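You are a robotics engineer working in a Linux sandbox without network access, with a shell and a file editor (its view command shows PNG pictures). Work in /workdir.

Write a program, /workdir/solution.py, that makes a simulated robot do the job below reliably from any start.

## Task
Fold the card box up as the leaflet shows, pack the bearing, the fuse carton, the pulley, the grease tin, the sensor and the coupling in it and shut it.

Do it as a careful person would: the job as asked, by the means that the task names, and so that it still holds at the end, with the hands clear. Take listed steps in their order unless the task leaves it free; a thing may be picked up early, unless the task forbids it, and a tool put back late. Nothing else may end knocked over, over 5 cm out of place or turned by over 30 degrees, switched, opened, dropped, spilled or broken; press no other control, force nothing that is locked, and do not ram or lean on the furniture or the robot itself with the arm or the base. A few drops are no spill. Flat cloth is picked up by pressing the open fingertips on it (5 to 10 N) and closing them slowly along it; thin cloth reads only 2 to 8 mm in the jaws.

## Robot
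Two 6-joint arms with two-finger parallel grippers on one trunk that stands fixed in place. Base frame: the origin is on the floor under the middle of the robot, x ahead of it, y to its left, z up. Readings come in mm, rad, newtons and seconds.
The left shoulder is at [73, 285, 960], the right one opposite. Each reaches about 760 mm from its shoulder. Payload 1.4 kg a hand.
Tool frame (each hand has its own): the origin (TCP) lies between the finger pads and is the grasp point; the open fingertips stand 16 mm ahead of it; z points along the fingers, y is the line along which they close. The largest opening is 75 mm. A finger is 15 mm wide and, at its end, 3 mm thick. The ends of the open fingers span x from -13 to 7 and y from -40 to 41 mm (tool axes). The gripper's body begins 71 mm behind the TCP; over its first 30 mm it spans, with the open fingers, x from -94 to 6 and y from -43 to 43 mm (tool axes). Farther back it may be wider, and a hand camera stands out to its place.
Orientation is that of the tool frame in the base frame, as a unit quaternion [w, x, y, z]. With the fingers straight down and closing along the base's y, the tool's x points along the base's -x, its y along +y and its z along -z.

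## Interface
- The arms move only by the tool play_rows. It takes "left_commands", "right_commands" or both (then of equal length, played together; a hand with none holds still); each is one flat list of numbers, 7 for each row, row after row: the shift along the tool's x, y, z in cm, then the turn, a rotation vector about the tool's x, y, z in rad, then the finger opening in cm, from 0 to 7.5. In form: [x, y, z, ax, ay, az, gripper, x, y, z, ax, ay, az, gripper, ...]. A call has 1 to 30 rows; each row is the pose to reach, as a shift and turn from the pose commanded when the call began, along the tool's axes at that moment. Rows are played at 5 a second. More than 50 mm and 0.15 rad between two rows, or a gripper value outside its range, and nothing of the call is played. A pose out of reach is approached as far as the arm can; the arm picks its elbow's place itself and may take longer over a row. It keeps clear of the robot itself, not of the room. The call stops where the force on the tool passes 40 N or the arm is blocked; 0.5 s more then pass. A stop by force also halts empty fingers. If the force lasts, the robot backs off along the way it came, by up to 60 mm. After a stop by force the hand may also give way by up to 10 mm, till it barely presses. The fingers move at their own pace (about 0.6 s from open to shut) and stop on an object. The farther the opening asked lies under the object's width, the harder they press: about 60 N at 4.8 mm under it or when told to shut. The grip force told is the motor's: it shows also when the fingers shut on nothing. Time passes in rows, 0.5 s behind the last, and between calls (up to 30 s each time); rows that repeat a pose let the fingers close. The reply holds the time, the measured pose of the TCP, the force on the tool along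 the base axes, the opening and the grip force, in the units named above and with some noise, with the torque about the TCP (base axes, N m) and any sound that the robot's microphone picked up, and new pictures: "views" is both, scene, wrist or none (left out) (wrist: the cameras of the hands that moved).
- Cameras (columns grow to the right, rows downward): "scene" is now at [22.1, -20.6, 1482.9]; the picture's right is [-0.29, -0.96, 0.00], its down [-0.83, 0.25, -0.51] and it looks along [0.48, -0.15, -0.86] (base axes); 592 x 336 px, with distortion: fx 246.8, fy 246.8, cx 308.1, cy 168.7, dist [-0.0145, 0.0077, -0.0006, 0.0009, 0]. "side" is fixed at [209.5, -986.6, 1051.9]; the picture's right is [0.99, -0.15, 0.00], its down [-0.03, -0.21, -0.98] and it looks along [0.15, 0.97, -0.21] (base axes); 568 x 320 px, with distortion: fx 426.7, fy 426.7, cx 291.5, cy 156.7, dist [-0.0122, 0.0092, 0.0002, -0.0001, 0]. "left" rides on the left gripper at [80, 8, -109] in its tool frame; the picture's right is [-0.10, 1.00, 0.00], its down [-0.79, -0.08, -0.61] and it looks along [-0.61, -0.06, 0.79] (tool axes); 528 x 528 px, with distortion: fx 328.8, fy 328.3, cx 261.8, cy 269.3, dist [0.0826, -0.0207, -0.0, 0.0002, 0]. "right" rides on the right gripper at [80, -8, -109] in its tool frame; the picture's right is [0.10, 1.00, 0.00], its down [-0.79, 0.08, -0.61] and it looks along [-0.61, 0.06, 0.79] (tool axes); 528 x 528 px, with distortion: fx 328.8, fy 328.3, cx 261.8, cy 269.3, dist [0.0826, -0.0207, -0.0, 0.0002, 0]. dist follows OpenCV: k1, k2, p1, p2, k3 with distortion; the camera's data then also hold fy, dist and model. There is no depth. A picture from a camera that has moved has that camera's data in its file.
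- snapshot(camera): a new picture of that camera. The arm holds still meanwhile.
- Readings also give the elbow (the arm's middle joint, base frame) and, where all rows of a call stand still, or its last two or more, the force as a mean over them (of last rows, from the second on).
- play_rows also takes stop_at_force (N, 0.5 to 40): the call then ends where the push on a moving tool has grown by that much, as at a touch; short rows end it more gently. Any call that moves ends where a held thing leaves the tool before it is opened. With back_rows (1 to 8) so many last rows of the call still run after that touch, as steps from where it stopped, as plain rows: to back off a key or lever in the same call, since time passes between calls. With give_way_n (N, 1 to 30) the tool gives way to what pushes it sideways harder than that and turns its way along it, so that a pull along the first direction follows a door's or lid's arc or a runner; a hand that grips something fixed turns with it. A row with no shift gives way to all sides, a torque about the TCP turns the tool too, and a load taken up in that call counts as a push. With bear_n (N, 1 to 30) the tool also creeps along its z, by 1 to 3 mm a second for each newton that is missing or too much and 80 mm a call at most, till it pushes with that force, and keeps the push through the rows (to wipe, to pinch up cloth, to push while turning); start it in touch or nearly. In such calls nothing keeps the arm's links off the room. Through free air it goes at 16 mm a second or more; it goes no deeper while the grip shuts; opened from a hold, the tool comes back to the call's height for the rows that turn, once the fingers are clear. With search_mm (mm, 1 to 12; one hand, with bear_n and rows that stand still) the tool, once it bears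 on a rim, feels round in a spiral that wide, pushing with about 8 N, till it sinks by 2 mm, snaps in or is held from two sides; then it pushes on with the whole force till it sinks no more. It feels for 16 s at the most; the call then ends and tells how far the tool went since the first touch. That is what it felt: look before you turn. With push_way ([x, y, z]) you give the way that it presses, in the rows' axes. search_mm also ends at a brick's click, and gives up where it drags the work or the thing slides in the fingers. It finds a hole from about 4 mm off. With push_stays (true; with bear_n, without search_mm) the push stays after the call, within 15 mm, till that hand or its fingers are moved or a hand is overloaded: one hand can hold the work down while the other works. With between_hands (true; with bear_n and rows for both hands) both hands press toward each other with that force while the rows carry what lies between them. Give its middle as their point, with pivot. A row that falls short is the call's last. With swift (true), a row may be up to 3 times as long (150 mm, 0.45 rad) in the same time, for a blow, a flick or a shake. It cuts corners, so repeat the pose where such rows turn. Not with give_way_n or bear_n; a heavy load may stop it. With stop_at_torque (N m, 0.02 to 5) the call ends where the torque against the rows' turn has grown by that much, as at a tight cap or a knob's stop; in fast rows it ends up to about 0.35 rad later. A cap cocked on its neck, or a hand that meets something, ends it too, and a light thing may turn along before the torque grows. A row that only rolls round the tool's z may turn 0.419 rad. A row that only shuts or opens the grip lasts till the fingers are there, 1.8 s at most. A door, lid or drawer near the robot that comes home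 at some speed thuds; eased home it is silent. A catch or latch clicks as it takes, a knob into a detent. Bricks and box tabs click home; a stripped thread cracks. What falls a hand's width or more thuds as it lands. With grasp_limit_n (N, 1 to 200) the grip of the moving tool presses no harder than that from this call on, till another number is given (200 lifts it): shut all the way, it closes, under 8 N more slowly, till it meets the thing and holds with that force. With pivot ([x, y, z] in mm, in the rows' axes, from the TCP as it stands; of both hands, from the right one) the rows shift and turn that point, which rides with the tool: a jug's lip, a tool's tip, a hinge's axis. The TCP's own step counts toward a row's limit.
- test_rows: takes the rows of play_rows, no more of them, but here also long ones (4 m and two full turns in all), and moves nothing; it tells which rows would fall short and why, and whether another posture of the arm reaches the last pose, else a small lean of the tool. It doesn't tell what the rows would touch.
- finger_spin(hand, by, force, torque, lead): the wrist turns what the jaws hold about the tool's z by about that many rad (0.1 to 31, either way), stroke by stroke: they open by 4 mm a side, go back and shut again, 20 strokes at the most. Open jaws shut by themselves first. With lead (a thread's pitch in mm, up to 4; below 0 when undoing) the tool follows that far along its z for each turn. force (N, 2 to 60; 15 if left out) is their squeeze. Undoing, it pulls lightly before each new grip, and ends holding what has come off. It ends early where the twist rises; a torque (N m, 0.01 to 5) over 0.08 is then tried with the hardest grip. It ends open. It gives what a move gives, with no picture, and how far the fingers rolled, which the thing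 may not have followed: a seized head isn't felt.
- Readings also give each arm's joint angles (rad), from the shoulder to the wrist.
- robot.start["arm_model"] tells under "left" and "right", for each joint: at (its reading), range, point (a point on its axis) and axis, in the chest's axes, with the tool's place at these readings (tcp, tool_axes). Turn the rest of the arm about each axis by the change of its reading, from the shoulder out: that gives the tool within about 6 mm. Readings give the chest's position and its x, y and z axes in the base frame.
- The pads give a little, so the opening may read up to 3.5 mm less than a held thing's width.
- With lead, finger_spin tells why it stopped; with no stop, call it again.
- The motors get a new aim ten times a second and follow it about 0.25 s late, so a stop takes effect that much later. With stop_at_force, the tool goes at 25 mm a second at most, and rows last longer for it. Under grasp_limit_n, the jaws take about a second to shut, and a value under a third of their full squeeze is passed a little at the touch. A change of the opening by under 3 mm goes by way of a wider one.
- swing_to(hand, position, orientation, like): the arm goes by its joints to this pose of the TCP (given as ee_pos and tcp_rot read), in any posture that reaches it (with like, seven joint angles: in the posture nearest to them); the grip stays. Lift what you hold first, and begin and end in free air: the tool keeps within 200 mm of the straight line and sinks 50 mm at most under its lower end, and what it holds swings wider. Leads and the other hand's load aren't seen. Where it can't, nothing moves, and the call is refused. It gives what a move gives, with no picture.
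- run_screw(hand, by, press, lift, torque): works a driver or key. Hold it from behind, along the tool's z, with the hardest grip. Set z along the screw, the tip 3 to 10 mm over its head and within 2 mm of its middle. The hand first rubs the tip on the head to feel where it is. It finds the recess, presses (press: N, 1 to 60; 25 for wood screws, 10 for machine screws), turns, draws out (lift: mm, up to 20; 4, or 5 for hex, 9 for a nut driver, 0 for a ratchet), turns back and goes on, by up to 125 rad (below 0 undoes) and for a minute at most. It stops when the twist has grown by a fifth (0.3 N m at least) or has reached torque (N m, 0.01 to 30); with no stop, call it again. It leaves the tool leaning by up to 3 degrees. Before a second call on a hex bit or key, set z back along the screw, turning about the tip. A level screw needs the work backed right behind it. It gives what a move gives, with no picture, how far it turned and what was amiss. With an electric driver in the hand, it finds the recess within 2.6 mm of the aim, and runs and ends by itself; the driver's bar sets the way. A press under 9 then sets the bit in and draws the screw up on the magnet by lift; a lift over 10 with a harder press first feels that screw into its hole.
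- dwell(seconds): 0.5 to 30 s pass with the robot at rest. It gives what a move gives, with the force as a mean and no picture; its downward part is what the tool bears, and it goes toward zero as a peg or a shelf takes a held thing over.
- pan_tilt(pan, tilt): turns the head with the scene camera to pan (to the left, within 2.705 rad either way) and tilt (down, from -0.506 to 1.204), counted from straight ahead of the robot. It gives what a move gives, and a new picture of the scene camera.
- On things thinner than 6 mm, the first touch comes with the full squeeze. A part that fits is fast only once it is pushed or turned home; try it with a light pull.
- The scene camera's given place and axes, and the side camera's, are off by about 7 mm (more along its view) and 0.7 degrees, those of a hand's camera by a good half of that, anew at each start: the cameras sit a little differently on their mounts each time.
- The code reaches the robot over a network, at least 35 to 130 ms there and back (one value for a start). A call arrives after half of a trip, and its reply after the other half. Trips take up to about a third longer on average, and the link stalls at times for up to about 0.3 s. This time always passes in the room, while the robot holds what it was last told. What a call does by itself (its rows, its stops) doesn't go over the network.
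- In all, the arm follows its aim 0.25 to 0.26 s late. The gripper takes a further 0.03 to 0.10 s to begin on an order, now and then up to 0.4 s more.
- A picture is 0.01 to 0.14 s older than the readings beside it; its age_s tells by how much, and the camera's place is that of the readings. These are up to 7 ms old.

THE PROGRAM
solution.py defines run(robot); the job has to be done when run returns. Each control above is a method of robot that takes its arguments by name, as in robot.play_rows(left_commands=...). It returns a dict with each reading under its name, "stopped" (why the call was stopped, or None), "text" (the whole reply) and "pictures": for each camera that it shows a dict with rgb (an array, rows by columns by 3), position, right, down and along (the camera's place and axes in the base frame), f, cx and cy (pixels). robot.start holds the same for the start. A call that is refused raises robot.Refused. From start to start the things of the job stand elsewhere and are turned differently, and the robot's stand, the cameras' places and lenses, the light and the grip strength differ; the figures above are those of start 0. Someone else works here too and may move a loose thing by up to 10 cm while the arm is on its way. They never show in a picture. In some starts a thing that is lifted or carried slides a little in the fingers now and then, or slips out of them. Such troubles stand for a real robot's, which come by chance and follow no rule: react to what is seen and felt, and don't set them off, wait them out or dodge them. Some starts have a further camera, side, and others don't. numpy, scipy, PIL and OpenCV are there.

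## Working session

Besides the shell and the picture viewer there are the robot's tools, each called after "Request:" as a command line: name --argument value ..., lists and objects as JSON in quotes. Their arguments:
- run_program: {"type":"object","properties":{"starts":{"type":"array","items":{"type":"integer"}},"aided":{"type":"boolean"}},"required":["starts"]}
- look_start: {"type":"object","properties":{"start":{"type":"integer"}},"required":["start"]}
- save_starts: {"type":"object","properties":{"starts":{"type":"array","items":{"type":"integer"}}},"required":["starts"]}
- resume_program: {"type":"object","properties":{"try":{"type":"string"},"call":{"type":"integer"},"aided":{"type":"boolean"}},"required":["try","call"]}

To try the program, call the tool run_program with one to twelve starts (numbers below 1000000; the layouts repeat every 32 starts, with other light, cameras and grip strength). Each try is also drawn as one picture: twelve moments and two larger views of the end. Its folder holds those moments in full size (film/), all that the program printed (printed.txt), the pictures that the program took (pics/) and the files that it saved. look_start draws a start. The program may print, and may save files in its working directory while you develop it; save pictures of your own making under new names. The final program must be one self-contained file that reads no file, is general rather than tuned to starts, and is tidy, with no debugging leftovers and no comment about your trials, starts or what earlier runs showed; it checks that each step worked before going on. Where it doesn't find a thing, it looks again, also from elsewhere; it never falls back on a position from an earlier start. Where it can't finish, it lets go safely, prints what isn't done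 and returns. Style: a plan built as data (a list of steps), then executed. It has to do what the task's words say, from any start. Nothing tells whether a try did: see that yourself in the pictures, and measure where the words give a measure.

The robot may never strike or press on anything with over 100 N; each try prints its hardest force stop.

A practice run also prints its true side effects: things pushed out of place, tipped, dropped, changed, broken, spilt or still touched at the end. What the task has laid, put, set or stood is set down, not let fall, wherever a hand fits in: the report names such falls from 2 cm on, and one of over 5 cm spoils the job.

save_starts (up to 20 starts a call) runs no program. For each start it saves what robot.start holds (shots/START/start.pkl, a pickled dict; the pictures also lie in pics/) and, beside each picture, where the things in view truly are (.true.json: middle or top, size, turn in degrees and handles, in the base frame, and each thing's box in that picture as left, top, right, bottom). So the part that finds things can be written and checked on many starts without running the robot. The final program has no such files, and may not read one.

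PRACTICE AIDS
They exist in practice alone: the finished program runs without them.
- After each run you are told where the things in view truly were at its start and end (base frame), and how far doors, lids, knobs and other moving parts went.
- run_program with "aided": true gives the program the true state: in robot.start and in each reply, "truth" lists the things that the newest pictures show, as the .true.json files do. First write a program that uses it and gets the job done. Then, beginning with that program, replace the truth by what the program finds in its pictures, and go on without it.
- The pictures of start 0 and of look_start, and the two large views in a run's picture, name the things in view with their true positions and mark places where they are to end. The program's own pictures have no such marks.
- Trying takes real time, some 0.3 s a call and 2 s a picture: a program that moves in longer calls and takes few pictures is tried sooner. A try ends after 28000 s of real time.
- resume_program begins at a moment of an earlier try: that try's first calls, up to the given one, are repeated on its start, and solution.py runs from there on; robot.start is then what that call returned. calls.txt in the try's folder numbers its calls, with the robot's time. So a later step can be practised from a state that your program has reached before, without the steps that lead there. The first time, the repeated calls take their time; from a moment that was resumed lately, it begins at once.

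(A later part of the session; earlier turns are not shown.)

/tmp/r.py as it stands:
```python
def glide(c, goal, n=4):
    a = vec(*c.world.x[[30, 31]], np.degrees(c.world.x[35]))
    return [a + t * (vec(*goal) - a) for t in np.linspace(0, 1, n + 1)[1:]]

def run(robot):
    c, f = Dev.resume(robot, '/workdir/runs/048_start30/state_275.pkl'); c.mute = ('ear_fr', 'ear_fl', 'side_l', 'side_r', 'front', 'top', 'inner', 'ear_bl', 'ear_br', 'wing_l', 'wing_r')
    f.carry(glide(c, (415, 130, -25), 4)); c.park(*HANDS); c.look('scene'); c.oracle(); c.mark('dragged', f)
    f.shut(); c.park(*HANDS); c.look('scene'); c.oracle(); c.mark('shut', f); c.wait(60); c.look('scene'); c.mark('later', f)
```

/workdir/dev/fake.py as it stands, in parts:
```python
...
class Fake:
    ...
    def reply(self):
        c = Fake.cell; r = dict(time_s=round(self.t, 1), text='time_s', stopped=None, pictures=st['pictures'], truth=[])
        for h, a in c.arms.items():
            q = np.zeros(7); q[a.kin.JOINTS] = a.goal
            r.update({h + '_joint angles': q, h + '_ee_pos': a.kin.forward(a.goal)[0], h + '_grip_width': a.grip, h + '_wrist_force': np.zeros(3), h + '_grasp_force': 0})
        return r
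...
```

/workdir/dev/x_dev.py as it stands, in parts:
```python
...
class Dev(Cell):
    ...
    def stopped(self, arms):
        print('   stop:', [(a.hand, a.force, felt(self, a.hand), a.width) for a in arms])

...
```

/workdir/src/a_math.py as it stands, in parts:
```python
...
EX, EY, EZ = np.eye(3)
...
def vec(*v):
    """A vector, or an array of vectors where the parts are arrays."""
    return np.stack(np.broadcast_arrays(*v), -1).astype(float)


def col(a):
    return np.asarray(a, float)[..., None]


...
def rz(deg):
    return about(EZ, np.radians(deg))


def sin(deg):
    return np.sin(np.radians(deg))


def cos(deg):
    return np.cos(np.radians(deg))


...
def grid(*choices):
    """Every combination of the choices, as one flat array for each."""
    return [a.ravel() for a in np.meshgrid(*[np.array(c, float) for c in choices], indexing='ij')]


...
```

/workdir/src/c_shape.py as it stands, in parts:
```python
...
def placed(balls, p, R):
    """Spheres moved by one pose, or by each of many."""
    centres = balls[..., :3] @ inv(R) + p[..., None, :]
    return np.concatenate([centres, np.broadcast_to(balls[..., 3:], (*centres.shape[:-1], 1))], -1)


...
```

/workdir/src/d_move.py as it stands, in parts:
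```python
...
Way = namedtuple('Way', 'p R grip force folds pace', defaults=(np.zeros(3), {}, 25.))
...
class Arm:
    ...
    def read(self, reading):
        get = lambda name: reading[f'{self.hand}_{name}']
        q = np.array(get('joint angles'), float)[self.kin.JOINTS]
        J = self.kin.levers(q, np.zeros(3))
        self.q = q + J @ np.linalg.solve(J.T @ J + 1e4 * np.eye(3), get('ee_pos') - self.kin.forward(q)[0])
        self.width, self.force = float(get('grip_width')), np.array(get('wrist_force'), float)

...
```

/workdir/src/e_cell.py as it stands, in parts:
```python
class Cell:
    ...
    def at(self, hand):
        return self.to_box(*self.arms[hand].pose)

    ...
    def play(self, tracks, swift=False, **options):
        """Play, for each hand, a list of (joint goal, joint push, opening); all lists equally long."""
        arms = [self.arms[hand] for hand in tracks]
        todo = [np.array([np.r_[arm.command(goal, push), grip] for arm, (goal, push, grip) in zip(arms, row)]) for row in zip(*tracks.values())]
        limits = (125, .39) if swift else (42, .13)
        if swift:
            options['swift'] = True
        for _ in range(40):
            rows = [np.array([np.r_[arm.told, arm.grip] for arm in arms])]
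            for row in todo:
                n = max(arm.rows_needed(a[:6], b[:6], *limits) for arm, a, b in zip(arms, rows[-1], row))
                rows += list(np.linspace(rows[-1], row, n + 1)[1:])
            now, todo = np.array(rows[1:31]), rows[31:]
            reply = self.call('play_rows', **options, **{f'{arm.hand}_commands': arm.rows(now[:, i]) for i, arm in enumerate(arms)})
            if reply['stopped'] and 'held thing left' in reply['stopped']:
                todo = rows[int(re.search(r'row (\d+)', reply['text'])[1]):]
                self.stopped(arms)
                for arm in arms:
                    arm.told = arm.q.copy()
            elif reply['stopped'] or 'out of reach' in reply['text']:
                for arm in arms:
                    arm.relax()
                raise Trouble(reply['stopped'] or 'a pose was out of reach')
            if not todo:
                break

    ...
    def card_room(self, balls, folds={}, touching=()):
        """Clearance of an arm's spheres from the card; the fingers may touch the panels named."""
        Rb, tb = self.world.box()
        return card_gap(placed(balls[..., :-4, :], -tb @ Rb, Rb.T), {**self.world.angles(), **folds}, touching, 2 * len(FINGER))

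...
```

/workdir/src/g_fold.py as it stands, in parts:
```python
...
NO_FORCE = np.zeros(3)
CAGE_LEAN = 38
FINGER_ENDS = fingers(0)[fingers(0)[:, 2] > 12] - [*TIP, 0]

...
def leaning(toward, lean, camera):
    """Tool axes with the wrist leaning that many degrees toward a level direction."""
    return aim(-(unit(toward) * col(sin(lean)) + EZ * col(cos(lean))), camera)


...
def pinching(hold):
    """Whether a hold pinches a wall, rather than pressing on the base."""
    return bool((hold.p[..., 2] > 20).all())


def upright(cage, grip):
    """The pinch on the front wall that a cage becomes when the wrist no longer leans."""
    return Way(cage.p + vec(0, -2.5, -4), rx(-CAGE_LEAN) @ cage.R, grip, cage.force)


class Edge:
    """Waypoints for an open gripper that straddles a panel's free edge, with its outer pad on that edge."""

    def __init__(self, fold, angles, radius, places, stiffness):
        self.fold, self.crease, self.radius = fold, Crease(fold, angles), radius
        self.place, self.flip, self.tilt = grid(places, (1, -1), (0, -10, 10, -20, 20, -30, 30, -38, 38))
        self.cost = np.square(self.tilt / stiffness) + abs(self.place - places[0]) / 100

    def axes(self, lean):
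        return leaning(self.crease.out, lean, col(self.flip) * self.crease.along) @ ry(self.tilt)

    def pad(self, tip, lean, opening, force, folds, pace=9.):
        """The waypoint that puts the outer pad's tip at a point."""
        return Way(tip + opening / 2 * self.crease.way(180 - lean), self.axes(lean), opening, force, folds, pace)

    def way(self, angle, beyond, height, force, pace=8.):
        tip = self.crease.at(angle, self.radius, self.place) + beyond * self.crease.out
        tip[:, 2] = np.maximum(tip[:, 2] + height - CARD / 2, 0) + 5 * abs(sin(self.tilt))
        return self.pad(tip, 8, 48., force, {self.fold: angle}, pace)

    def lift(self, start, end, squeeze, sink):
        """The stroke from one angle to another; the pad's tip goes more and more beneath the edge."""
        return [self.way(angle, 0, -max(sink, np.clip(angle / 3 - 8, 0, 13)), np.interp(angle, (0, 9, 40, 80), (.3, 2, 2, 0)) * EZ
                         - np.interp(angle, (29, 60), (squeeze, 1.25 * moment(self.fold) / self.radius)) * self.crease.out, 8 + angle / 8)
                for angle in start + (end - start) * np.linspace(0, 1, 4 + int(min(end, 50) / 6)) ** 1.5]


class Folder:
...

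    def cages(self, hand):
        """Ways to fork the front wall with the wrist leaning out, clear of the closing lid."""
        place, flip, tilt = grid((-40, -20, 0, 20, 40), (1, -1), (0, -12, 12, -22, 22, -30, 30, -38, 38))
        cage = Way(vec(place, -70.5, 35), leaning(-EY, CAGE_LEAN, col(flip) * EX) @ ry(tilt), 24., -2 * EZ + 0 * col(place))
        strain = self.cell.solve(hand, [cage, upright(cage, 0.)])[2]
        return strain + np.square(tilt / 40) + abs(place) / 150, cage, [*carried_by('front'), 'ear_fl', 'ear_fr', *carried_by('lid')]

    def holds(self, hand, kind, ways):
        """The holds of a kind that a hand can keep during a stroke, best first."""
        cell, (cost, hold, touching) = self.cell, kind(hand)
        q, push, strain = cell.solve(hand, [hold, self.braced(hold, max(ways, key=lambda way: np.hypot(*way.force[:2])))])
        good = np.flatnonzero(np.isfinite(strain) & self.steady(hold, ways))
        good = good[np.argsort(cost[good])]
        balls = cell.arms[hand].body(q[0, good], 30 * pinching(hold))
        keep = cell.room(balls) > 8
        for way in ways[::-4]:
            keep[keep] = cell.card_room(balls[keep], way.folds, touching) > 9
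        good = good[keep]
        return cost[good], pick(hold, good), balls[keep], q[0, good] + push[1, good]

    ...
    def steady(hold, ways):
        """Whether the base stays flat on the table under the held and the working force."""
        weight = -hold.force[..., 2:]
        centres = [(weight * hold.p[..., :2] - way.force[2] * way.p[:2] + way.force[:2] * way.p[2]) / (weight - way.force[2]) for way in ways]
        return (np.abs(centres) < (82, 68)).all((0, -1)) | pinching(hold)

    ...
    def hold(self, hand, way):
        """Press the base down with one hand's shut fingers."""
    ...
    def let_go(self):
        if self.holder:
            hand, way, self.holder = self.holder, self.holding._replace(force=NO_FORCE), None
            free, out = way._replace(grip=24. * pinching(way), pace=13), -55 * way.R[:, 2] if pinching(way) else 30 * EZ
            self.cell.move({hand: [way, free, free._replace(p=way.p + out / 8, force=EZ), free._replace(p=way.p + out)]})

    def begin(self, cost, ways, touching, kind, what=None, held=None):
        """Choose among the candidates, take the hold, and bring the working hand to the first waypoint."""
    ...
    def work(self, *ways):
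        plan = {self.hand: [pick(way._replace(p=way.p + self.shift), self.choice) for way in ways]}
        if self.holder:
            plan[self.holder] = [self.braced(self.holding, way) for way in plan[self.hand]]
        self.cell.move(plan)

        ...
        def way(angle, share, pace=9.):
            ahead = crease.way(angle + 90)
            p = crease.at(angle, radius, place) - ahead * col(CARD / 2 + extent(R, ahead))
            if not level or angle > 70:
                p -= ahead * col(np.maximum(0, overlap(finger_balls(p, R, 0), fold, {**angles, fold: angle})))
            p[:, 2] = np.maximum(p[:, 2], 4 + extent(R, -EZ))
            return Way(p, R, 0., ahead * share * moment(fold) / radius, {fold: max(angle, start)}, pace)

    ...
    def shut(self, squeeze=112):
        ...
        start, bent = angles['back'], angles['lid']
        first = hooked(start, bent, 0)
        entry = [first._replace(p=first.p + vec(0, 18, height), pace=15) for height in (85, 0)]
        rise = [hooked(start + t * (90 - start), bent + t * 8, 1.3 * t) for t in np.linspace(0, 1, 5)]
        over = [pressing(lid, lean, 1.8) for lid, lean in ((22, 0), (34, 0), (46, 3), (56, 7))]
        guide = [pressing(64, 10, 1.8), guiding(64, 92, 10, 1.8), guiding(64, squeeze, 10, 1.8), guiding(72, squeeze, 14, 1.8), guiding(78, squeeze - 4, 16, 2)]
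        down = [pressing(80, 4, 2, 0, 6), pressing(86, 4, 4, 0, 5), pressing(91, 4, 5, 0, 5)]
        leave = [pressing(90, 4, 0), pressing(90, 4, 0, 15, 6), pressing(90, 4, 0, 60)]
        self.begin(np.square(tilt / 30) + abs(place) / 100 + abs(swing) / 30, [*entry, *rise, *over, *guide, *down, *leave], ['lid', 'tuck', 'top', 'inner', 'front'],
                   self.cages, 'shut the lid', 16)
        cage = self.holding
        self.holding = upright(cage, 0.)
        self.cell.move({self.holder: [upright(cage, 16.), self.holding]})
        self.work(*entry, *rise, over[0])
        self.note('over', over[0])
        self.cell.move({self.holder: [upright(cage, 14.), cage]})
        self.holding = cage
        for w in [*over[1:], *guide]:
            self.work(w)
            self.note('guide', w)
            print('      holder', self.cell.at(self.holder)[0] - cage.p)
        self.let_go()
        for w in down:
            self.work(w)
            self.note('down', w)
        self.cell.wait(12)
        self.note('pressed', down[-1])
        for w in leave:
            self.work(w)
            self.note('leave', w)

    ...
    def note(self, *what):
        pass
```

```bash
cd /workdir && cat dev/c_see0.py src/h_pack.py dev/x_dev.py
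```

```text
def _samples():
    rows = []
    def add(panel, a, b, kind, step=5.0):
        a, b = vec(*a), vec(*b); L = np.linalg.norm(b - a); n = max(1, int(L / step))
        for t in (np.arange(n) + .5) / n:
            rows.append((NAMES.index(panel), kind, *(a + (b - a) * t), *((b - a) / L)))
    for name, (parent, point, axis, outline) in PANELS.items():
        hinges = [(vec(*PANELS[n][1]), PANELS[n][2][:2], n) for n in FOLDS if n == name or PANELS[n][0] == name]
        for a, b in zip(outline, outline[1:] + outline[:1]):
            on = [n for c, ax, n in hinges if all(abs((p[0] - c[0]) * ax[1] - (p[1] - c[1]) * ax[0]) < .1 for p in (a, b))]
            if not on:
                if name == 'inner' and a[1] == b[1]:
                    for sg in (1, -1):
                        add(name, *[(sg * x, y) for x, y in TABS][::sg], 0)
                    add(name, (-30, a[1]), (30, a[1]), 0)
                else:
                    add(name, a, b, 0)
            elif name in on and name not in ('top', 'inner', 'front'):
                add(name, a, b, 1, 7.0)
    for slot in (SLOT, mirrored(SLOT)):
        add('base', slot[0], slot[1], 0); add('base', slot[2], slot[3], 0)
    return np.array(rows)


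SAMPLES = _samples()
TIP_SEEN = np.array([[6.5, -39.3, 16.0], [6.5, 39.3, 16.0]])


class Picture:
    def __init__(self, camera, data, joints=None, slack=None):
        self.camera, self.data, self.joints, self.slack = camera, data, joints, slack
        self.rgb = data['rgb'].astype(np.float32)
        self.R = Rotation.from_matrix(np.array([data['right'], data['down'], data['along']]).T).as_matrix()
        self.t = np.array(data['position'], float)
        self.K = np.array([[data['f'], 0, data['cx']], [0, data.get('fy', data['f']), data['cy']], [0, 0, 1]])
        self.dist = np.array(data.get('dist', np.zeros(5)), float)
        self.warm = gaussian_filter(self.rgb[..., 0] - self.rgb[..., 2], 0.7)
        self.grey = gaussian_filter(self.rgb.mean(2), 0.7)

    def pixels(self, Y):
        z = np.maximum(Y[..., 2], 1e-3)
        x, y = Y[..., 0] / z, Y[..., 1] / z
        r2 = np.minimum(x * x + y * y, 3.0)
        k1, k2, p1, p2, k3 = self.dist
        d = 1 + r2 * (k1 + r2 * (k2 + r2 * k3))
        return np.stack([self.K[0, 0] * (x * d + 2 * p1 * x * y + p2 * (r2 + 2 * x * x)) + self.K[0, 2],
                         self.K[1, 1] * (y * d + p1 * (r2 + 2 * y * y) + 2 * p2 * x * y) + self.K[1, 2]], -1)

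    def rays(self, uv):
        xy = cv2.undistortPoints(np.array(uv, float).reshape(1, -1, 2), self.K, self.dist).reshape(-1, 2)
        return np.c_[xy, np.ones(len(xy))]


def sample(image, uv, order=1, outside=0.0):
    return map_coordinates(image, [uv[..., 1], uv[..., 0]], order=order, cval=outside)


OFFSET = {'left': slice(0, 6), 'right': slice(12, 18)}
MOUNT = {'left': slice(6, 12), 'right': slice(18, 24), 'scene': slice(24, 30)}
BOX = slice(30, 36)
ANGLE = slice(36, 50)
SHAKE = slice(50, 56)
PLAY = vec(.005, .001, .001, .002, .002, .001)


class World:
    def __init__(self, kin):
        self.kin = kin
        self.x = np.zeros(56); self.x[32] = TABLE
        arm = [.025] * 3 + [.04] * 3 + [4.] * 3 + [.007] * 3
        self.P = np.diag(np.array(arm * 2 + [7.] * 3 + [.012] * 3 + [20, 20, 1, 1e-3, 1e-3, .1] + [1e-3] * 14 + [1] * 6) ** 2)

    def box(self, x=None):
        b = (self.x if x is None else x)[BOX]
        return turn(vec(b[3], b[4], 0)) @ turn(EZ * b[5]), b[:3]

    def angles(self, x=None):
        return dict(zip(FOLDS, np.degrees((self.x if x is None else x)[ANGLE])))

    @property
    def pose(self):
        return vec(*self.x[[30, 31]], np.degrees(self.x[35]))

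    def assume(self, **angles):
        for fold, angle in angles.items():
            self.x[ANGLE.start + FOLDS.index(fold)] = np.radians(angle)

    def camera(self, pic, x=None):
        x = self.x if x is None else x
        m, s = x[MOUNT[pic.camera]], x[SHAKE]
        R, t = pic.R @ turn(m[3:]), pic.t + pic.R @ m[:3]
        if pic.camera in HANDS:
            k = self.kin[pic.camera]
            (p0, R0), (p1, R1) = k.forward(pic.joints), k.forward(pic.joints + x[OFFSET[pic.camera]] - PLAY * pic.slack)
            R, t = R1 @ R0.T @ R, p1 + R1 @ R0.T @ (t - p0)
        return turn(s[3:]) @ R, t + s[:3]

    def twists(self, pic, x):
        R, t = self.camera(pic, x)
        out = np.zeros((6, len(x)))
        for part in (MOUNT[pic.camera], OFFSET.get(pic.camera), SHAKE):
            for i in range(part.start, part.stop) if part else ():
                y = x.copy(); y[i] += 1e-5
                R2, t2 = self.camera(pic, y); D = R2 @ R.T
                out[:, i] = np.r_[t2 - t, D[2, 1], D[0, 2], D[1, 0]] / 1e-5
        return R, t, out

    def solve(self, x, J, r, sigma, soft):
        info = np.linalg.inv(self.P); d = np.zeros(len(x))
        for k in range(7):
            e = (r - J @ d) / sigma
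            w = 1 / sigma ** 2 / (1 + (e / max(1.2, soft / (1 + k))) ** 2)
            H = info + J.T @ (J * w[:, None])
            d = np.linalg.solve(H, J.T @ (w * r) + info @ (self.x - x))
        return x + d, np.linalg.inv(H), r - J @ d

    def fit_tips(self, pic, uv, half):
        p, B = self.kin[pic.camera].forward(pic.joints)
        pts = (TIP_SEEN + [[0, 37.5 - half, 0], [0, half - 37.5, 0]]) @ B.T + p
        def model(x):
            m = x[MOUNT[pic.camera]]
            return pic.pixels((pts - pic.t - pic.R @ m[:3]) @ (pic.R @ turn(m[3:]))).ravel()
        x = self.x.copy()
        for _ in range(3):
            J = np.array([(model(x + e * 1e-5) - model(x)) / 1e-5 for e in np.eye(len(x))]).T
            x, P, e = self.solve(x, J, uv.ravel() - model(x), np.full(4, .8), 100)
        self.x, self.P = x, P

    def fit_flat(self, pic, ranges=(8, 4, 3), mask=None):
        self.x[SHAKE] = 0; self.P[SHAKE, :] = 0; self.P[:, SHAKE] = 0
        self.P[SHAKE, SHAKE] = np.diag(np.array([.7] * 3 + [.003] * 3 if pic.camera in HANDS else [.1] * 3 + [1e-4] * 3) ** 2)
        x = self.x.copy(); S = SAMPLES
        keep = ~((S[:, 1] == 0) & (np.abs(S[:, 2]) > 90) & (np.abs(S[:, 2]) < 97) & (np.abs(S[:, 3]) < 128)); S = S[keep]
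        if pic.camera == 'scene': S = S[(S[:, 1] == 0) & (S[:, 0] > 0)]
        dark = cv2.dilate(((pic.grey < .55 * np.percentile(pic.grey, 75)) & (pic.warm < .25 * pic.grey)).astype(np.uint8), np.ones((3, 3)))
        dark = cv2.dilate(cv2.morphologyEx(dark, cv2.MORPH_OPEN, np.ones((7, 7))), np.ones((3, 3))).astype(float)
        for rg in ranges:
            Rc, tc, T = self.twists(pic, x); Rb, tb = self.box(x)
            X = np.c_[S[:, 2:4], np.full(len(S), CARD)] @ Rb.T + tb
            along = np.c_[S[:, 4:6], np.zeros(len(S))] @ Rb.T; out = np.cross(along, Rb[:, 2])
            see = lambda X: pic.pixels((X - tc) @ Rc)
            uv = see(X); d = see(X + along) - uv; d /= np.linalg.norm(d, axis=1)[:, None] + 1e-9; n = np.c_[d[:, 1], -d[:, 0]]
            n *= np.sign(((see(X + out) - uv) * n).sum(1))[:, None]
            s = np.arange(-rg - 6, rg + 6.01, .5); line = uv[:, None] + n[:, None] * s[None, :, None]
            bad = sample(dark, line, 0, 1) > 0
            w = sample(pic.warm, line); g = (np.roll(w, 2, 1) - np.roll(w, -2, 1)) / 10
            v = gaussian_filter1d(sample(pic.grey, line), 2, 1); g2 = ((np.roll(v, 10, 1) + np.roll(v, -10, 1)) / 2 - v) / 2
            g = np.where(S[:, 1:2] == 0, g, g2 * (rg <= 8))
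            g[bad | np.roll(bad, 4, 1) | np.roll(bad, -4, 1)] = 0; g[:, :12] = 0; g[:, -12:] = 0
            k = np.clip(g.argmax(1), 1, len(s) - 2); i = np.arange(len(k))
            ok = (g[i, k] > 1) & (k > 12) & (k < len(s) - 13) & ~bad[:, len(s) // 2] & ((X - tc) @ Rc[:, 2] > 30)
            off = s[k] + .5 * np.clip(.5 * (g[i, k - 1] - g[i, k + 1]) / (g[i, k - 1] - 2 * g[i, k] + g[i, k + 1] - 1e-6), -1, 1)
            G = np.stack([((see(X + e * .1) - uv) * n).sum(1) * 10 for e in np.eye(3)], 1)
            J = -np.c_[G, np.cross(X - tc, G)] @ T
            J[:, BOX] = np.c_[G, np.cross(X - tb, G)]
            x, P, e = self.solve(x, J[ok], off[ok], np.where(S[ok, 1] == 0, 1., 1.6) * max(1, rg / 6), rg)
        self.x, self.P = x, P
        return ok.sum(), np.median(np.abs(e))

    def ortho(self, pic, xs, ys, z=TABLE + CARD):
        R, t = self.camera(pic); gx, gy = np.meshgrid(xs, ys, indexing='ij')
        return pic.pixels((np.stack([gx, gy, gx * 0 + z], -1) - t) @ R)

    def find_blank(self, pic):
        xs, ys = np.arange(-100, 1000, 5.), np.arange(-600, 900, 5.)
        uv = self.ortho(pic, xs, ys)
        hue = np.log((pic.rgb[..., 0] + 8) / (pic.rgb[..., 2] + 8)); hue -= np.median(hue)
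        seen = sample(np.clip((hue - .12) / .2, 0, 1) * (pic.grey > .3 * np.median(pic.grey)), uv).astype(np.float32)
        best = (-1e9,)
        for yaw in np.arange(-180, 180, 3.):
            T = np.zeros((150, 150), np.uint8)
            for *_, outline in PANELS.values():
                cv2.fillPoly(T, [np.round(((np.array(outline) @ rz(yaw)[:2, :2].T)[:, ::-1] / 5 + 75) * 16).astype(np.int32)], 1, shift=4)
            T = 2. * T - cv2.dilate(T, np.ones((11, 11)))
            _, score, _, at = cv2.minMaxLoc(cv2.matchTemplate(seen, T.astype(np.float32), cv2.TM_CCORR))
            best = max(best, (score / (T > 0).sum(), xs[at[1] + 75], ys[at[0] + 75], np.radians(yaw)))
        self.x[[30, 31, 35]] = best[1:]
        return best[0]


def find_tips(world, pics):
    pic = pics[0]; v = np.max([p.rgb.max(2) / np.percentile(p.rgb.max(2), 80) for p in pics], 0)
    p, B = world.kin[pic.camera].forward(pic.joints); out = []
    for u0, v0 in np.round(pic.pixels((TIP_SEEN @ B.T + p - pic.t) @ pic.R)).astype(int):
        w = gaussian_filter(v[v0 - 45:v0 + 70, u0 - 60:u0 + 60], .6)
        level = (np.percentile(w[-10:], 15) + np.median(w[:30])) / 2
        n, lab = cv2.connectedComponents((w < level).astype(np.uint8))
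        ys, xs = np.nonzero(lab == np.bincount(lab[-1][lab[-1] > 0]).argmax())
        top = ys.min(); u = xs[ys <= top + 2].mean()
        column = w[max(top - 4, 0):top + 5, int(round(u))]
        y = max(top - 4, 0) - .5 + np.clip((column - column[-1]) / (column[0] - column[-1] + 1e-6), 0, 1).sum()
        out.append((u0 - 60 + u, v0 - 45 + y))
    return np.array(out)


# ---------------------------------------------------------------------------------------------
# Packing
# ---------------------------------------------------------------------------------------------
Part = namedtuple('Part', 'length width height slot')
PARTS = {
    'bearing': Part(42, 42, 16, (-52, 37)),
    'fuse carton': Part(52, 34, 18, (-48, -22)),
    'pulley': Part(38, 38, 20, (0, 42)),
    'grease tin': Part(44, 44, 19, (52, 36)),
    'sensor': Part(52, 28, 18, (48, -24)),
    'coupling': Part(30, 30, 22, (0, -20)),
}
GRASP_HEIGHT = 5.   # of the fingertips over what the part stands on


def part_balls(name):
    """A part as spheres, about the middle of its foot."""
    length, width, height, _ = PARTS[name]
    if length == width:
        around = np.arange(0, 360, 30)
        return np.vstack([vec(0, 0, height / 2, height / 2), vec(*(length - height) / 2 * np.array([cos(around), sin(around)]), height / 2, height / 2)])
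    x, y = grid(np.linspace(-1, 1, 4) * (length - height * .8) / 2, np.linspace(-1, 1, 3) * (width - height * .8) / 2)
    return vec(x, y, height / 2, height / 2)


class Packer:
    def __init__(self, cell):
        self.cell, self.world = cell, cell.world
        self.lying = {}     # name: (foot, turn) in the base frame, of the parts outside the box
        self.packed = {}    # the same in the box frame, of those inside

    def others(self, name):
        """Spheres of all the other parts, in the base frame."""
        poses = {**self.lying, **{n: (self.cell.to_base(p, rz(0))[0], yaw + self.world.pose[2]) for n, (p, yaw) in self.packed.items()}}
        return np.vstack([[0, 0, -1e4, 1], *(placed(part_balls(n), p, rz(yaw)) for n, (p, yaw) in poses.items() if n != name)])

    def best(self, hand, name, foot, yaw, cost, grasp, play):
        """The roomiest of many poses of a part (base frame) for a hand with this grasp: cost, index and waypoint."""
        cell, arm, (side, tilt), others = self.cell, self.cell.arms[hand], grasp, self.others(name)
        R = rz(yaw + side) @ DOWN @ ry(tilt)
        way = Way(*cell.to_box(foot + (GRASP_HEIGHT + 5 * abs(sin(tilt))) * EZ, R), min(PARTS[name][side % 180 == 0] + play, 75), pace=14)
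        q, _, strain = cell.solve(hand, [way, way._replace(p=way.p + 30 * EZ), way._replace(p=way.p + 65 * EZ)])
        good = np.flatnonzero(np.isfinite(strain))
        if not len(good):
            return np.inf, None, None
        balls, part = arm.body(q[:, good], way.grip), placed(part_balls(name), foot[good], rz(yaw[good]))
        room = np.min([gap(balls[0], others), gap(part, others), cell.room(balls).min(0), cell.card_room(balls, {}, ['base']).min(0)], 0)
        total = np.where(room > -2, cost[good] + strain[good] + np.square(np.maximum(10 - room, 0) / 6), np.inf)
        return total.min(), good[total.argmin()], pick(way, good[total.argmin()])

    def plan(self, name, feet, yaws, cost):
        """The best hand and grasp to take a part from where it lies to one of many poses."""
        foot, yaw = self.lying[name]
        round_ = PARTS[name].length == PARTS[name].width
        turns = yaw + np.arange(0, 360, 10 if round_ else 360)
        best = (np.inf,)
        for tilt, hand, side in product((0, 10, -10, 20, 28, 35, 42), HANDS[::-1], (0,) if round_ else (0, 180, 90, 270)):
            price = abs(tilt) / 40 + (side % 180) / 120
            if price < best[0]:
                first, j, take = self.best(hand, name, foot + 0 * col(turns), turns, 0 * turns, (side, tilt), 30)
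                if price + first < best[0]:
                    second, i, put = self.best(hand, name, feet, yaws, cost, (side, tilt), 7)
                    best = min(best, (price + first + second, hand, take, put, i), key=lambda plan: plan[0])
        return best

    def pack(self, name):
        x, y, yaw = grid((0, -5, 5), (0, -6, 6), range(0, 360, 15))
        feet, cost = vec(*PARTS[name].slot, CARD) + vec(x, y, 0), np.hypot(x, y) / 20
        if PARTS[name].length != PARTS[name].width:
            cost += abs(sin(yaw))
        plan = self.plan(name, self.cell.to_base(feet, rz(0))[0], yaw + self.world.pose[2], cost)
        if not np.isfinite(plan[0]):
            raise Trouble(f'no way to pack the {name}')
        print(name, plan[:2], plan[2].R[:, 2], plan[3].p, plan[3].R[:, 0])
        self.transfer(name, *plan[1:4])
        self.packed[name] = feet[plan[4]], yaw[plan[4]]
        del self.lying[name]

    def transfer(self, name, hand, take, put):
        cell, arm = self.cell, self.cell.arms[hand]
        raised = lambda way, height, grip, pace=14: way._replace(p=way.p + height * EZ, grip=grip, pace=pace)
        cell.park(OTHER[hand])
        cell.reach(hand, raised(take, 45, take.grip))
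        cell.move({hand: [raised(take, 10, take.grip), raised(take, 0, take.grip, 5)]})
        cell.move({hand: [raised(take, 0, 0.)] * 5}, grasp_limit_n=25)
        print(' took', arm.width, cell.at(hand)[0] - take.p)
        cell.move({hand: [raised(take, 8, 0., 5), raised(take, 65, 0.)]})
        cell.travel(hand, cell.joints(hand, raised(put, 65, 0.)), 0., part_balls(name))
        cell.move({hand: [raised(put, 10, 0.), raised(put, -1, 0., 4)]})
        print(' put', arm.width, cell.at(hand)[0] - put.p)
        cell.move({hand: [put, put, raised(put, 25, put.grip, 8), raised(put, 65, put.grip)]}, grasp_limit_n=200)


import pickle, os, sys, time
from PIL import Image
np.set_printoptions(precision=1, suppress=True, linewidth=200)
TRUTH = {'side_r': 'right side', 'side_l': 'left side', 'ear_fr': 'right front ear', 'ear_fl': 'left front ear', 'ear_br': 'right back ear', 'ear_bl': 'left back ear', 'front': 'front wall', 'top': 'wall top', 'inner': 'inner wall', 'back': 'back wall', 'lid': 'lid', 'wing_r': 'right lid wing', 'wing_l': 'left lid wing', 'tuck': 'lid flap'}
SHORT = {'card box ' + v: k for k, v in TRUTH.items()}


class Dev(Cell):
    calls = 0; truth = []; bias = None; mute = ('ear_br', 'ear_bl')

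    def call(self, name, **kw):
        r = super().call(name, **kw); self.calls += 1
        extra = [l for l in r['text'].split('\n') if not l.startswith(('time_s', 'left_', 'right_', 'chest', 'head pan', 'taken', 'stops so')) and 'joints allow' not in l]
        if extra: print('   !!', self.calls, extra)
        self.truth = r.get('truth', [])
        if 'time_s' in r: self.time = r['time_s']
        return r

    def stopped(self, arms):
        print('   stop:', [(a.hand, a.force, felt(self, a.hand), a.width) for a in arms])

    def drifted(self, a):
        print('   drift:', self.calls, a.hand, a.kin.forward(a.q)[0] - a.kin.forward(a.goal)[0])

    def true_box(self):
        b = [t for t in self.truth if t['name'] == 'card box']
        return b and vec(*b[0]['centre'][:2], np.radians(b[0]['yaw'])).tolist()

    def oracle(self):
        for t in self.truth:
            if t['name'] in SHORT: self.world.x[ANGLE.start + FOLDS.index(SHORT[t['name']])] = np.radians(t['now'])
        b = self.true_box()
        if b:
            if self.bias is None: self.bias = self.world.x[[30, 31, 35]] - b
            self.world.x[[30, 31, 35]] = self.bias + b

    def told(self):
        out = {SHORT.get(t['name'], t['name']): round(t['now']) for t in self.truth if 'now' in t and abs(t['now']) > 1.5 and SHORT.get(t['name']) not in self.mute}; out = dict(sorted(out.items()))
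        b = [t for t in self.truth if t['name'] == 'card box']
        return str(out).replace("'", '') + (f" box {[int(v) for v in b[0]['centre']]} {b[0]['yaw']:.0f} {b[0]['tilt']}" if b else '')

    def mark(self, name='', folder=None):
        print('MARK', self.calls, name, 't', self.time, self.told())
        keep = dict(calls=self.calls, x=self.world.x.copy(), P=self.world.P.copy(), kin={h: self.world.kin[h].__dict__ for h in HANDS}, bias=self.bias, obstacles=self.obstacles,
                    arms={h: {k: v for k, v in a.__dict__.items() if k not in ('world', 'kin')} for h, a in self.arms.items()},
                    hold=folder and (folder.holder, folder.holding and tuple(folder.holding)))
        pickle.dump(keep, open(f'state_{self.calls}.pkl', 'wb'))

    @classmethod
    def resume(cls, robot, path):
        d = pickle.load(open(path, 'rb')); c = cls.__new__(cls); c.robot = robot; c.reply = robot.start; c.heard = ''
        kin = {}
        for h in HANDS: kin[h] = Kinematics.__new__(Kinematics); kin[h].__dict__.update(d['kin'][h])
        c.world = World(kin); c.world.x, c.world.P = d['x'], d['P']; c.calls = d['calls']; c.arms = {}; c.bias = d.get('bias')
        c.obstacles = d.get('obstacles', np.array([[0, 0, -1e4, 1.]])); c.truth = robot.start.get('truth', []); c.time = 0
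        for h in HANDS:
            a = c.arms[h] = Arm.__new__(Arm); a.__dict__.update(d['arms'][h]); a.world = c.world; a.kin = kin[h]
            if robot.start['time_s'] > 0:
                q = a.q.copy(); a.read(robot.start)
                if np.abs(q - a.q).max() > .004: print('REPLAY DIFFERS', h, (a.q - q) * 1000); a.relax()
        f = DevFolder(c)
        if d.get('hold') and d['hold'][0]: f.holder, f.holding = d['hold'][0], Way(*d['hold'][1])
        return c, f

    def look(self, camera):
        r = self.call('snapshot', camera=camera); d = r['pictures'][camera]
        a = self.arms.get(camera)
        pic = Picture(camera, d, a.q.copy() if a else None, a.slack if a else None)
        Image.fromarray(d['rgb']).save(f'p{self.calls:03d}_{camera}.png')
        pickle.dump(dict(camera=camera, data=d, joints=pic.joints, slack=pic.slack, truth=r.get('truth'), x=self.world.x.copy(), P=self.world.P.copy(), q={h: a.q.copy() for h, a in self.arms.items()}, width={h: a.width for h, a in self.arms.items()}, kin={h: self.world.kin[h].__dict__ for h in HANDS}), open(f'p{self.calls:03d}_{camera}.pkl', 'wb'))
        return pic


def felt(c, hand):
    a = c.arms[hand]; J = a.kin.levers(a.q)
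    return c.world.box()[0].T @ np.linalg.lstsq(J / STIFFNESS[:, None] / FRICTION[:, None], (a.told - a.q - a.lead) / FRICTION, rcond=None)[0]


class DevFolder(Folder):
    def note(self, what, way):
        c = self.cell; print(f' {c.calls} {what} {self.hand} at', c.at(self.hand)[0], 'err', self.error(way), 'felt', felt(c, self.hand), f'w {c.arms[self.hand].width:.1f}', c.told())

    def choose(self, cost, ways, touching, weight, what, held):
        t = time.time()
        chosen = super().choose(cost, ways, touching, weight, what, held)
        if not chosen: self.why(ways, touching, weight); return chosen
        hand, i, h = chosen
        w = pick(ways[2], i); n = lambda v: np.round(v).astype(int)
        print(f'> {what}: {hand} cost {cost[i]:.2f} p', n(w.p), 'z', n(w.R[:, 2] * 100), 'x', n(w.R[:, 0] * 100), *(('hold', n(h.p), n(h.R[:, 2] * 100), n(h.R[:, 0] * 100), n(h.force[2])) if h else ()), f'{time.time() - t:.1f}s')
        return hand, i, h

    def why(self, ways, touching, weight):
        from collections import Counter
        c = self.cell; Rb, tb = c.world.box()
        for hand in HANDS:
            n = Counter(); arm = c.arms[hand]; q, push, strain = c.solve(hand, ways); alive = np.ones(len(strain), bool)
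            def kill(mask, name):
                k = int((alive & mask).sum()); alive[mask] = False
                if k: n[name] += k
            for i, way in enumerate(ways): kill(arm.joints(*c.to_base(way.p + 0 * q[i, :, :3], way.R))[1] < .06, f'ik{i}')
            kill(arm.lag(q, push).max(0) > LAG, 'bend'); kill(~np.isfinite(strain), 'bentik')
            for i, way in enumerate(ways):
                b = arm.body(q[i], way.grip); kill(c.room(b) < 8, f'room{i}'); b = placed(b[:, :-4], -tb @ Rb, Rb.T)
                if way.folds is None: continue
                for bounds, (name, (R, t)) in zip(BOUNDS, panel_poses({**c.world.angles(), **way.folds}).items()):
                    g = block_gaps((b[..., :3] - t) @ R, *bounds) - b[..., 3]
                    if name not in touching: kill(g[:, :2 * len(FINGER)].min(1) < 3, f'{i}:{name}:finger')
                    kill(g[:, 2 * len(FINGER):].min(1) < 3, f'{i}:{name}:body')
            print(hand, dict(n), 'ok', alive.sum(), 'holds', alive.any() and weight and len(self.holds(OTHER[hand], weight, [pick(w, alive.argmax()) for w in ways])[0]))
```

```bash
cd /workdir && grep -n "def calibrate" -A48 dev/e_exp.py; cat dev/mk.sh dev/fake.py; ls runs/053_start30 runs/053_start30/pics | head -40
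```

```text
107:    def calibrate(self):
108-        w = self.world
109-        self.park()
110-        self.call('pan_tilt', pan=0.1, tilt=1.05)
111-        pic = self.look('scene'); print('blank', w.find_blank(pic), w.fit_flat(pic, (6, 4, 2, 2)), w.x[BOX], np.degrees(w.x[35]), self.told())
112-        for h in HANDS:
113-            a = self.arms[h]; Rb, tb = w.box(); pics = []
114-            out = unit((tb - a.kin.foot) * [1, 1, 0]); heading = np.degrees(np.arctan2(out[1], out[0]))
115-            for roll, pitch, lean, dist, shift in [(0, -10, 0, 190, 0), (60, -20, 20, 130, 30), (-60, -20, -20, 130, 30), (0, -45, 0, 110, -20), (0, 5, 0, 110, -60)]:
116-                for extra in range(0, 50, 5):
117-                    R = rz(heading) @ ry(pitch - extra) @ rx(lean) @ rz(roll) @ DOWN
118-                    p = tb + out * shift - R @ vec(20, 0, dist)
119-                    if a.joints(p, R)[1] > .1: break
120-                self.swing(h, p, R, box=False); pics.append(self.look(h))
121-            uv = find_tips(w, pics); w.fit_tips(pics[0], uv, a.width / 2)
122-            for i, pic in enumerate(pics):
123-                print(h, w.fit_flat(pic, (45, 30, 15, 8, 4, 3) if i < 2 else (20, 8, 4, 3)), w.x[SHAKE] * [1, 1, 1, 57, 57, 57])
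124-            print(h, 'tips', uv.ravel(), 'off', w.x[OFFSET[h]] * 1000, 'mount', w.x[MOUNT[h]] * [1, 1, 1, 57, 57, 57], 'box', w.x[BOX], np.degrees(w.x[35]))
125-            self.park([h])
126-        self.mark('calibrated')
127-
128-
129-def lean_tool(out, lean, x):
130-    """Tool whose wrist leans toward out by lean degrees; camera side toward x."""
131-    return aim(-(unit(out) * np.sin(np.radians(lean)) + EZ * np.cos(np.radians(lean))), x)
132-
133-
134-STIFF = vec(80, 80, 80, 10, 10, 10) * 1000.0
135-
136-
137-def load(c, hand, F):
138-    """Feed-forward for a force (box frame) that the fingertips are to exert."""
139-    a = c.arms[hand]; p, R = a.kin.forward(a.goal)
140-    a.push = a.kin.jacobian(a.goal, p + R @ TIP)[:3].T @ (c.world.box()[0] @ np.array(F, float)) / STIFF
141-
142-
143-def felt(c, hand):
144-    a = c.arms[hand]; p, R = a.kin.forward(a.q); J = a.kin.jacobian(a.q, p + R @ TIP)[:3]
145-    return c.world.box()[0].T @ np.linalg.lstsq(J.T / STIFF[:, None] / FRICTION[:, None], (a.told - a.q - a.lead) / FRICTION, rcond=None)[0]
146-
147-
148-def hold(c, hand, p, R, grip, F=10):
149-    c.swing(hand, p + 40 * EZ, R, grip=grip); c.go(hand, (p + 6 * EZ, R), step=15); c.go(hand, (p, R), step=3)
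150-    for f in (F / 3, 2 * F / 3, F):
151-        load(c, hand, (0, 0, -f)); c.go(hand, (p, R))
152-    c.say(hand, 'hold'); print('  felt', felt(c, hand))
153-
154-
155-def press(c, hand, F, n=1, move=None):
#!/bin/bash
cd /workdir; cat > /tmp/run_now.py; cat src/a_math.py src/b_box.py src/c_shape.py dev/c_see0.py src/d_move.py src/e_cell.py src/g_fold.py src/h_pack.py dev/x_dev.py /tmp/run_now.py > solution.py; python3 -m py_compile solution.py
"""Dry run of solution.py on a robot that follows its commands."""
import sys, os, re, pickle, runpy, numpy as np, time
os.makedirs('/tmp/dry', exist_ok=True); os.chdir('/tmp/dry')
G = runpy.run_path('/workdir/solution.py'); globals().update({k: v for k, v in G.items() if not k.startswith('__')})
st = pickle.load(open(f'/workdir/shots/{sys.argv[1]}/start.pkl', 'rb'))
class Fake:
    start = st; t = 0
    def reply(self):
        c = Fake.cell; r = dict(time_s=round(self.t, 1), text='time_s', stopped=None, pictures=st['pictures'], truth=[])
        for h, a in c.arms.items():
            q = np.zeros(7); q[a.kin.JOINTS] = a.goal
            r.update({h + '_joint angles': q, h + '_ee_pos': a.kin.forward(a.goal)[0], h + '_grip_width': a.grip, h + '_wrist_force': np.zeros(3), h + '_grasp_force': 0})
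        return r
    def play_rows(self, **kw):
        rows = [np.reshape(v, (-1, 7)) for k, v in kw.items() if k.endswith('commands')]; self.t += .2 * len(rows[0]) + .65; return self.reply()
    def __getattr__(self, n): return lambda **kw: self.reply()
D = G['Dev']; call = D.call
def spy(self, n, **kw): Fake.cell = self; return call(self, n, **kw)
D.call = spy
F = G['Folder']
if hasattr(F, 'push'):
    pry, push = F.pry, F.push
    def setang(self, fold, a): self.world.x[ANGLE.start + FOLDS.index(fold)] = np.radians(a)
    def pry2(self, fold, r, pl, sq, end, *a, **k): o = pry(self, fold, r, pl, sq, end, *a, **k); setang(self, fold, rest(end)); return o
    def push2(self, fold, end, *a, **k): push(self, fold, end, *a, **k); setang(self, fold, rest(end))
    F.push = push2; F.pry = pry2
    roll = F.roll
    def roll2(self): roll(self); [setang(self, n, 90) for n in 'front top inner side_l side_r ear_fl ear_fr'.split()]
    F.roll = roll2
    twist = F.twist
    def twist2(self, fold, end, *a, **k): twist(self, fold, end, *a, **k); setang(self, fold, .59 * end)
    F.twist = twist2
    rb = F.raise_back
    def rb2(self, *a, **k): rb(self, *a, **k); setang(self, 'back', 53); setang(self, 'lid', 10)
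    F.raise_back = rb2
    wr = F.wring
    def wr2(self, fold, *a, **k): wr(self, fold, *a, **k); setang(self, fold, 95)
    F.wring = wr2
    bt, ht = F.bend_tuck, F.hem_tuck
    def bt2(self): bt(self); setang(self, 'tuck', 69)
    def ht2(self): ht(self); setang(self, 'tuck', 104)
    F.bend_tuck, F.hem_tuck = bt2, ht2
    curl = F.curl
    def curl2(self, *a, **k): curl(self, *a, **k); setang(self, 'front', 46); setang(self, 'top', 46)
    F.curl = curl2
t = time.time(); G['run'](Fake()); print('cpu', time.time() - t)
runs/053_start30:
calls.txt
film
film.png
p281_scene.pkl
p281_scene.png
p324_right.pkl
p324_right.png
p326_scene.pkl
p326_scene.png
pics
printed.txt
solution.py
state_281.pkl
state_326.pkl

runs/053_start30/pics:
339_scene.json
339_scene.png
345_scene.json
345_scene.png
390_right.json
390_right.png
392_scene.json
392_scene.png
```

```bash
cd /workdir && python3 - <<'E'
import re
p='src/e_cell.py'; s=open(p).read()
s=s.replace("""                self.stopped(arms)
                for arm in arms:
                    arm.told = arm.q.copy()
            elif reply['stopped'] or 'out of reach' in reply['text']:
                for arm in arms:
""","""                self.stopped(arms)
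                for arm in self.arms.values():
                    arm.told = arm.q.copy()
            elif reply['stopped'] or 'out of reach' in reply['text']:
                for arm in self.arms.values() if reply['stopped'] else arms:
""")
open(p,'w').write(s)
p='src/g_fold.py'; s=open(p).read()
s=s.replace("CAGE_LEAN = 38\n","")
s=s.replace("return bool((hold.p[..., 2] > 20).all())","return bool((abs(hold.p[..., 2] - 30) < 15).all())")
a=s.index("def upright("); b=s.index("class Edge:")
s=s[:a]+s[b:]
a=s.index("    def cages("); b=s.index("    def holds(")
s=s[:a]+'''    def corners(self, hand):
        """Ways to press on an end of the front wall's top, with the wrist leaning out of the lid's way."""
        side, lean, swing, roll = grid((1, -1), (30, 38, 46), (0, 20, 40), range(0, 360, 30))
        out = vec(side * cos(swing), -sin(swing), 0)
        R = leaning(out, lean, rz(roll) @ EY)
        ends = placed(FINGER_ENDS, 0 * out, R)
        lowest = ends[..., 2] - ends[..., 3]
        weight = np.exp(lowest.min(-1, keepdims=True) - lowest)
        touch = (col(weight) * ends[..., :3]).sum(1) / col(weight.sum(1))
        p = vec(side * 72 - touch[:, 0], -73.5 - touch[:, 1], 52.2 - lowest.min(-1))
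        return swing / 60 + abs(lean - 36) / 40 + abs(sin(roll)) / 2, Way(p, R, 0., vec(-1.5 * side, 2.5, -15)), ['front', 'top', 'inner', 'ear_fl', 'ear_fr']

'''+s[b:]
s=s.replace("return (np.abs(centres) < (82, 68)).all((0, -1)) | pinching(hold)","return (np.abs(centres) < (82, 68)).all((0, -1)) | (hold.p[..., 2] > 20)")
s=s.replace("keep[keep] = cell.card_room(balls[keep], way.folds, touching) > 9","keep[keep] = cell.card_room(balls[keep], way.folds, touching) > (9 if hold.p[..., 2].min() < 45 else 2)")
a=s.index("        self.begin(np.square(tilt / 30) + abs(place) / 100 + abs(swing) / 30, [*entry, *rise, *over, *guide"); b=s.index("        for w in down:")
s=s[:a]+'''        self.begin(np.square(tilt / 30) + abs(place) / 100 + abs(swing) / 30, [*entry, *rise, *over, *guide, *down, *leave], ['lid', 'tuck', 'top', 'inner', 'front'],
                   self.corners, 'shut the lid', 17)
        print('      holder', self.cell.at(self.holder)[0] - self.holding.p)
        self.work(*entry, *rise, *over)
        self.note('over', over[-1])
        for w in guide:
            self.work(w)
            self.note('guide', w)
            print('      holder', self.cell.at(self.holder)[0] - self.holding.p)
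        self.let_go()
'''+s[b:]
open(p,'w').write(s)
E
cat dev/stations.py; cat /tmp/s.py
```

```text
"""Which box poses suit which strokes."""
import sys, pickle, runpy, time, numpy as np
G = runpy.run_path('/workdir/solution.py'); globals().update({k: v for k, v in G.items() if not k.startswith('__')})
st = pickle.load(open('/workdir/shots/30/start.pkl', 'rb'))
class R: start = st
class Found(Exception): pass
class Probe(Folder):
    quick = True
    def begin(self, cost, ways, touching, weight, what=None, held=None):
        if weight and not callable(weight): weight = partial(self.presses, weight)
        if self.quick:
            o = sorted((o for h in HANDS for o in self.workable(h, cost, ways, touching)), key=lambda o: o[0])
            if o: raise Found(f'{o[0][1][0].upper()}{o[0][0]:.1f}/{len(o)}')
        else:
            ch = self.choose(cost, ways, touching, weight, what, held)
            if ch: raise Found(f'{ch[0][0].upper()}{cost[ch[1]]:.1f}')
        if what: raise Trouble
def probe(pose, angles, op, quick=True):
    c = Cell(R); c.world.x[[30, 31, 35]] = pose[0], pose[1], np.radians(pose[2])
    for k, v in angles.items(): c.world.x[ANGLE.start + FOLDS.index(k)] = np.radians(v)
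    f = Probe(c); f.quick = quick
    try: op(f)
    except Found as e: return str(e)
    except Trouble: return '-'
def table(name, angles, op, xs, ys, yaws, quick=True):
    print(name, 'columns: yaw', yaws)
    for x in xs:
        for y in ys: print(f'  {x} {y}:', ' '.join(f'{probe((x, y, a), angles, op, quick):>8}' for a in yaws), flush=True)
BODY = dict(side_r=90, side_l=90, ear_fr=90, ear_fl=90, ear_br=83, ear_bl=83, front=90, top=83, inner=96)
UP = dict(BODY, back=53, lid=6)
exec(open('/workdir/dev/stations.py').read())
up = dict(BODY, back=37, wing_r=93, wing_l=93, tuck=67)
yaws = (-60, -45, -30, -15, 0, 15, 30, 45, 135, 150, 165, 180)
table(f'shut', up, lambda f: f.shut(), (340, 400, 460), (100, 160), yaws, False)
```

```bash
cd /workdir && sed -i 's/for way in ways\[::-4\]:/for way in ways[::-3]:/' src/g_fold.py && dev/mk.sh < /tmp/r.py && timeout 550 python3 -u /tmp/s.py
```

```text
shut columns: yaw (-60, -45, -30, -15, 0, 15, 30, 45, 135, 150, 165, 180)
  340 100:        -        -        -        -        -        -        -        -        -        -        -        -
  340 160:        -        -        -        -        -        -        -        -        -        -        -        -
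  400 100:        -        -        -        -        -        -        -        -        -        -        -        -
  400 160:        -        -        -        -        -        -        -        -        -        -        -        -
  460 100:        -        -        -        -        -        -        -        -        -        -        -        -
  460 160:        -        -        -        -        -        -        -        -        -        -        -        -
```

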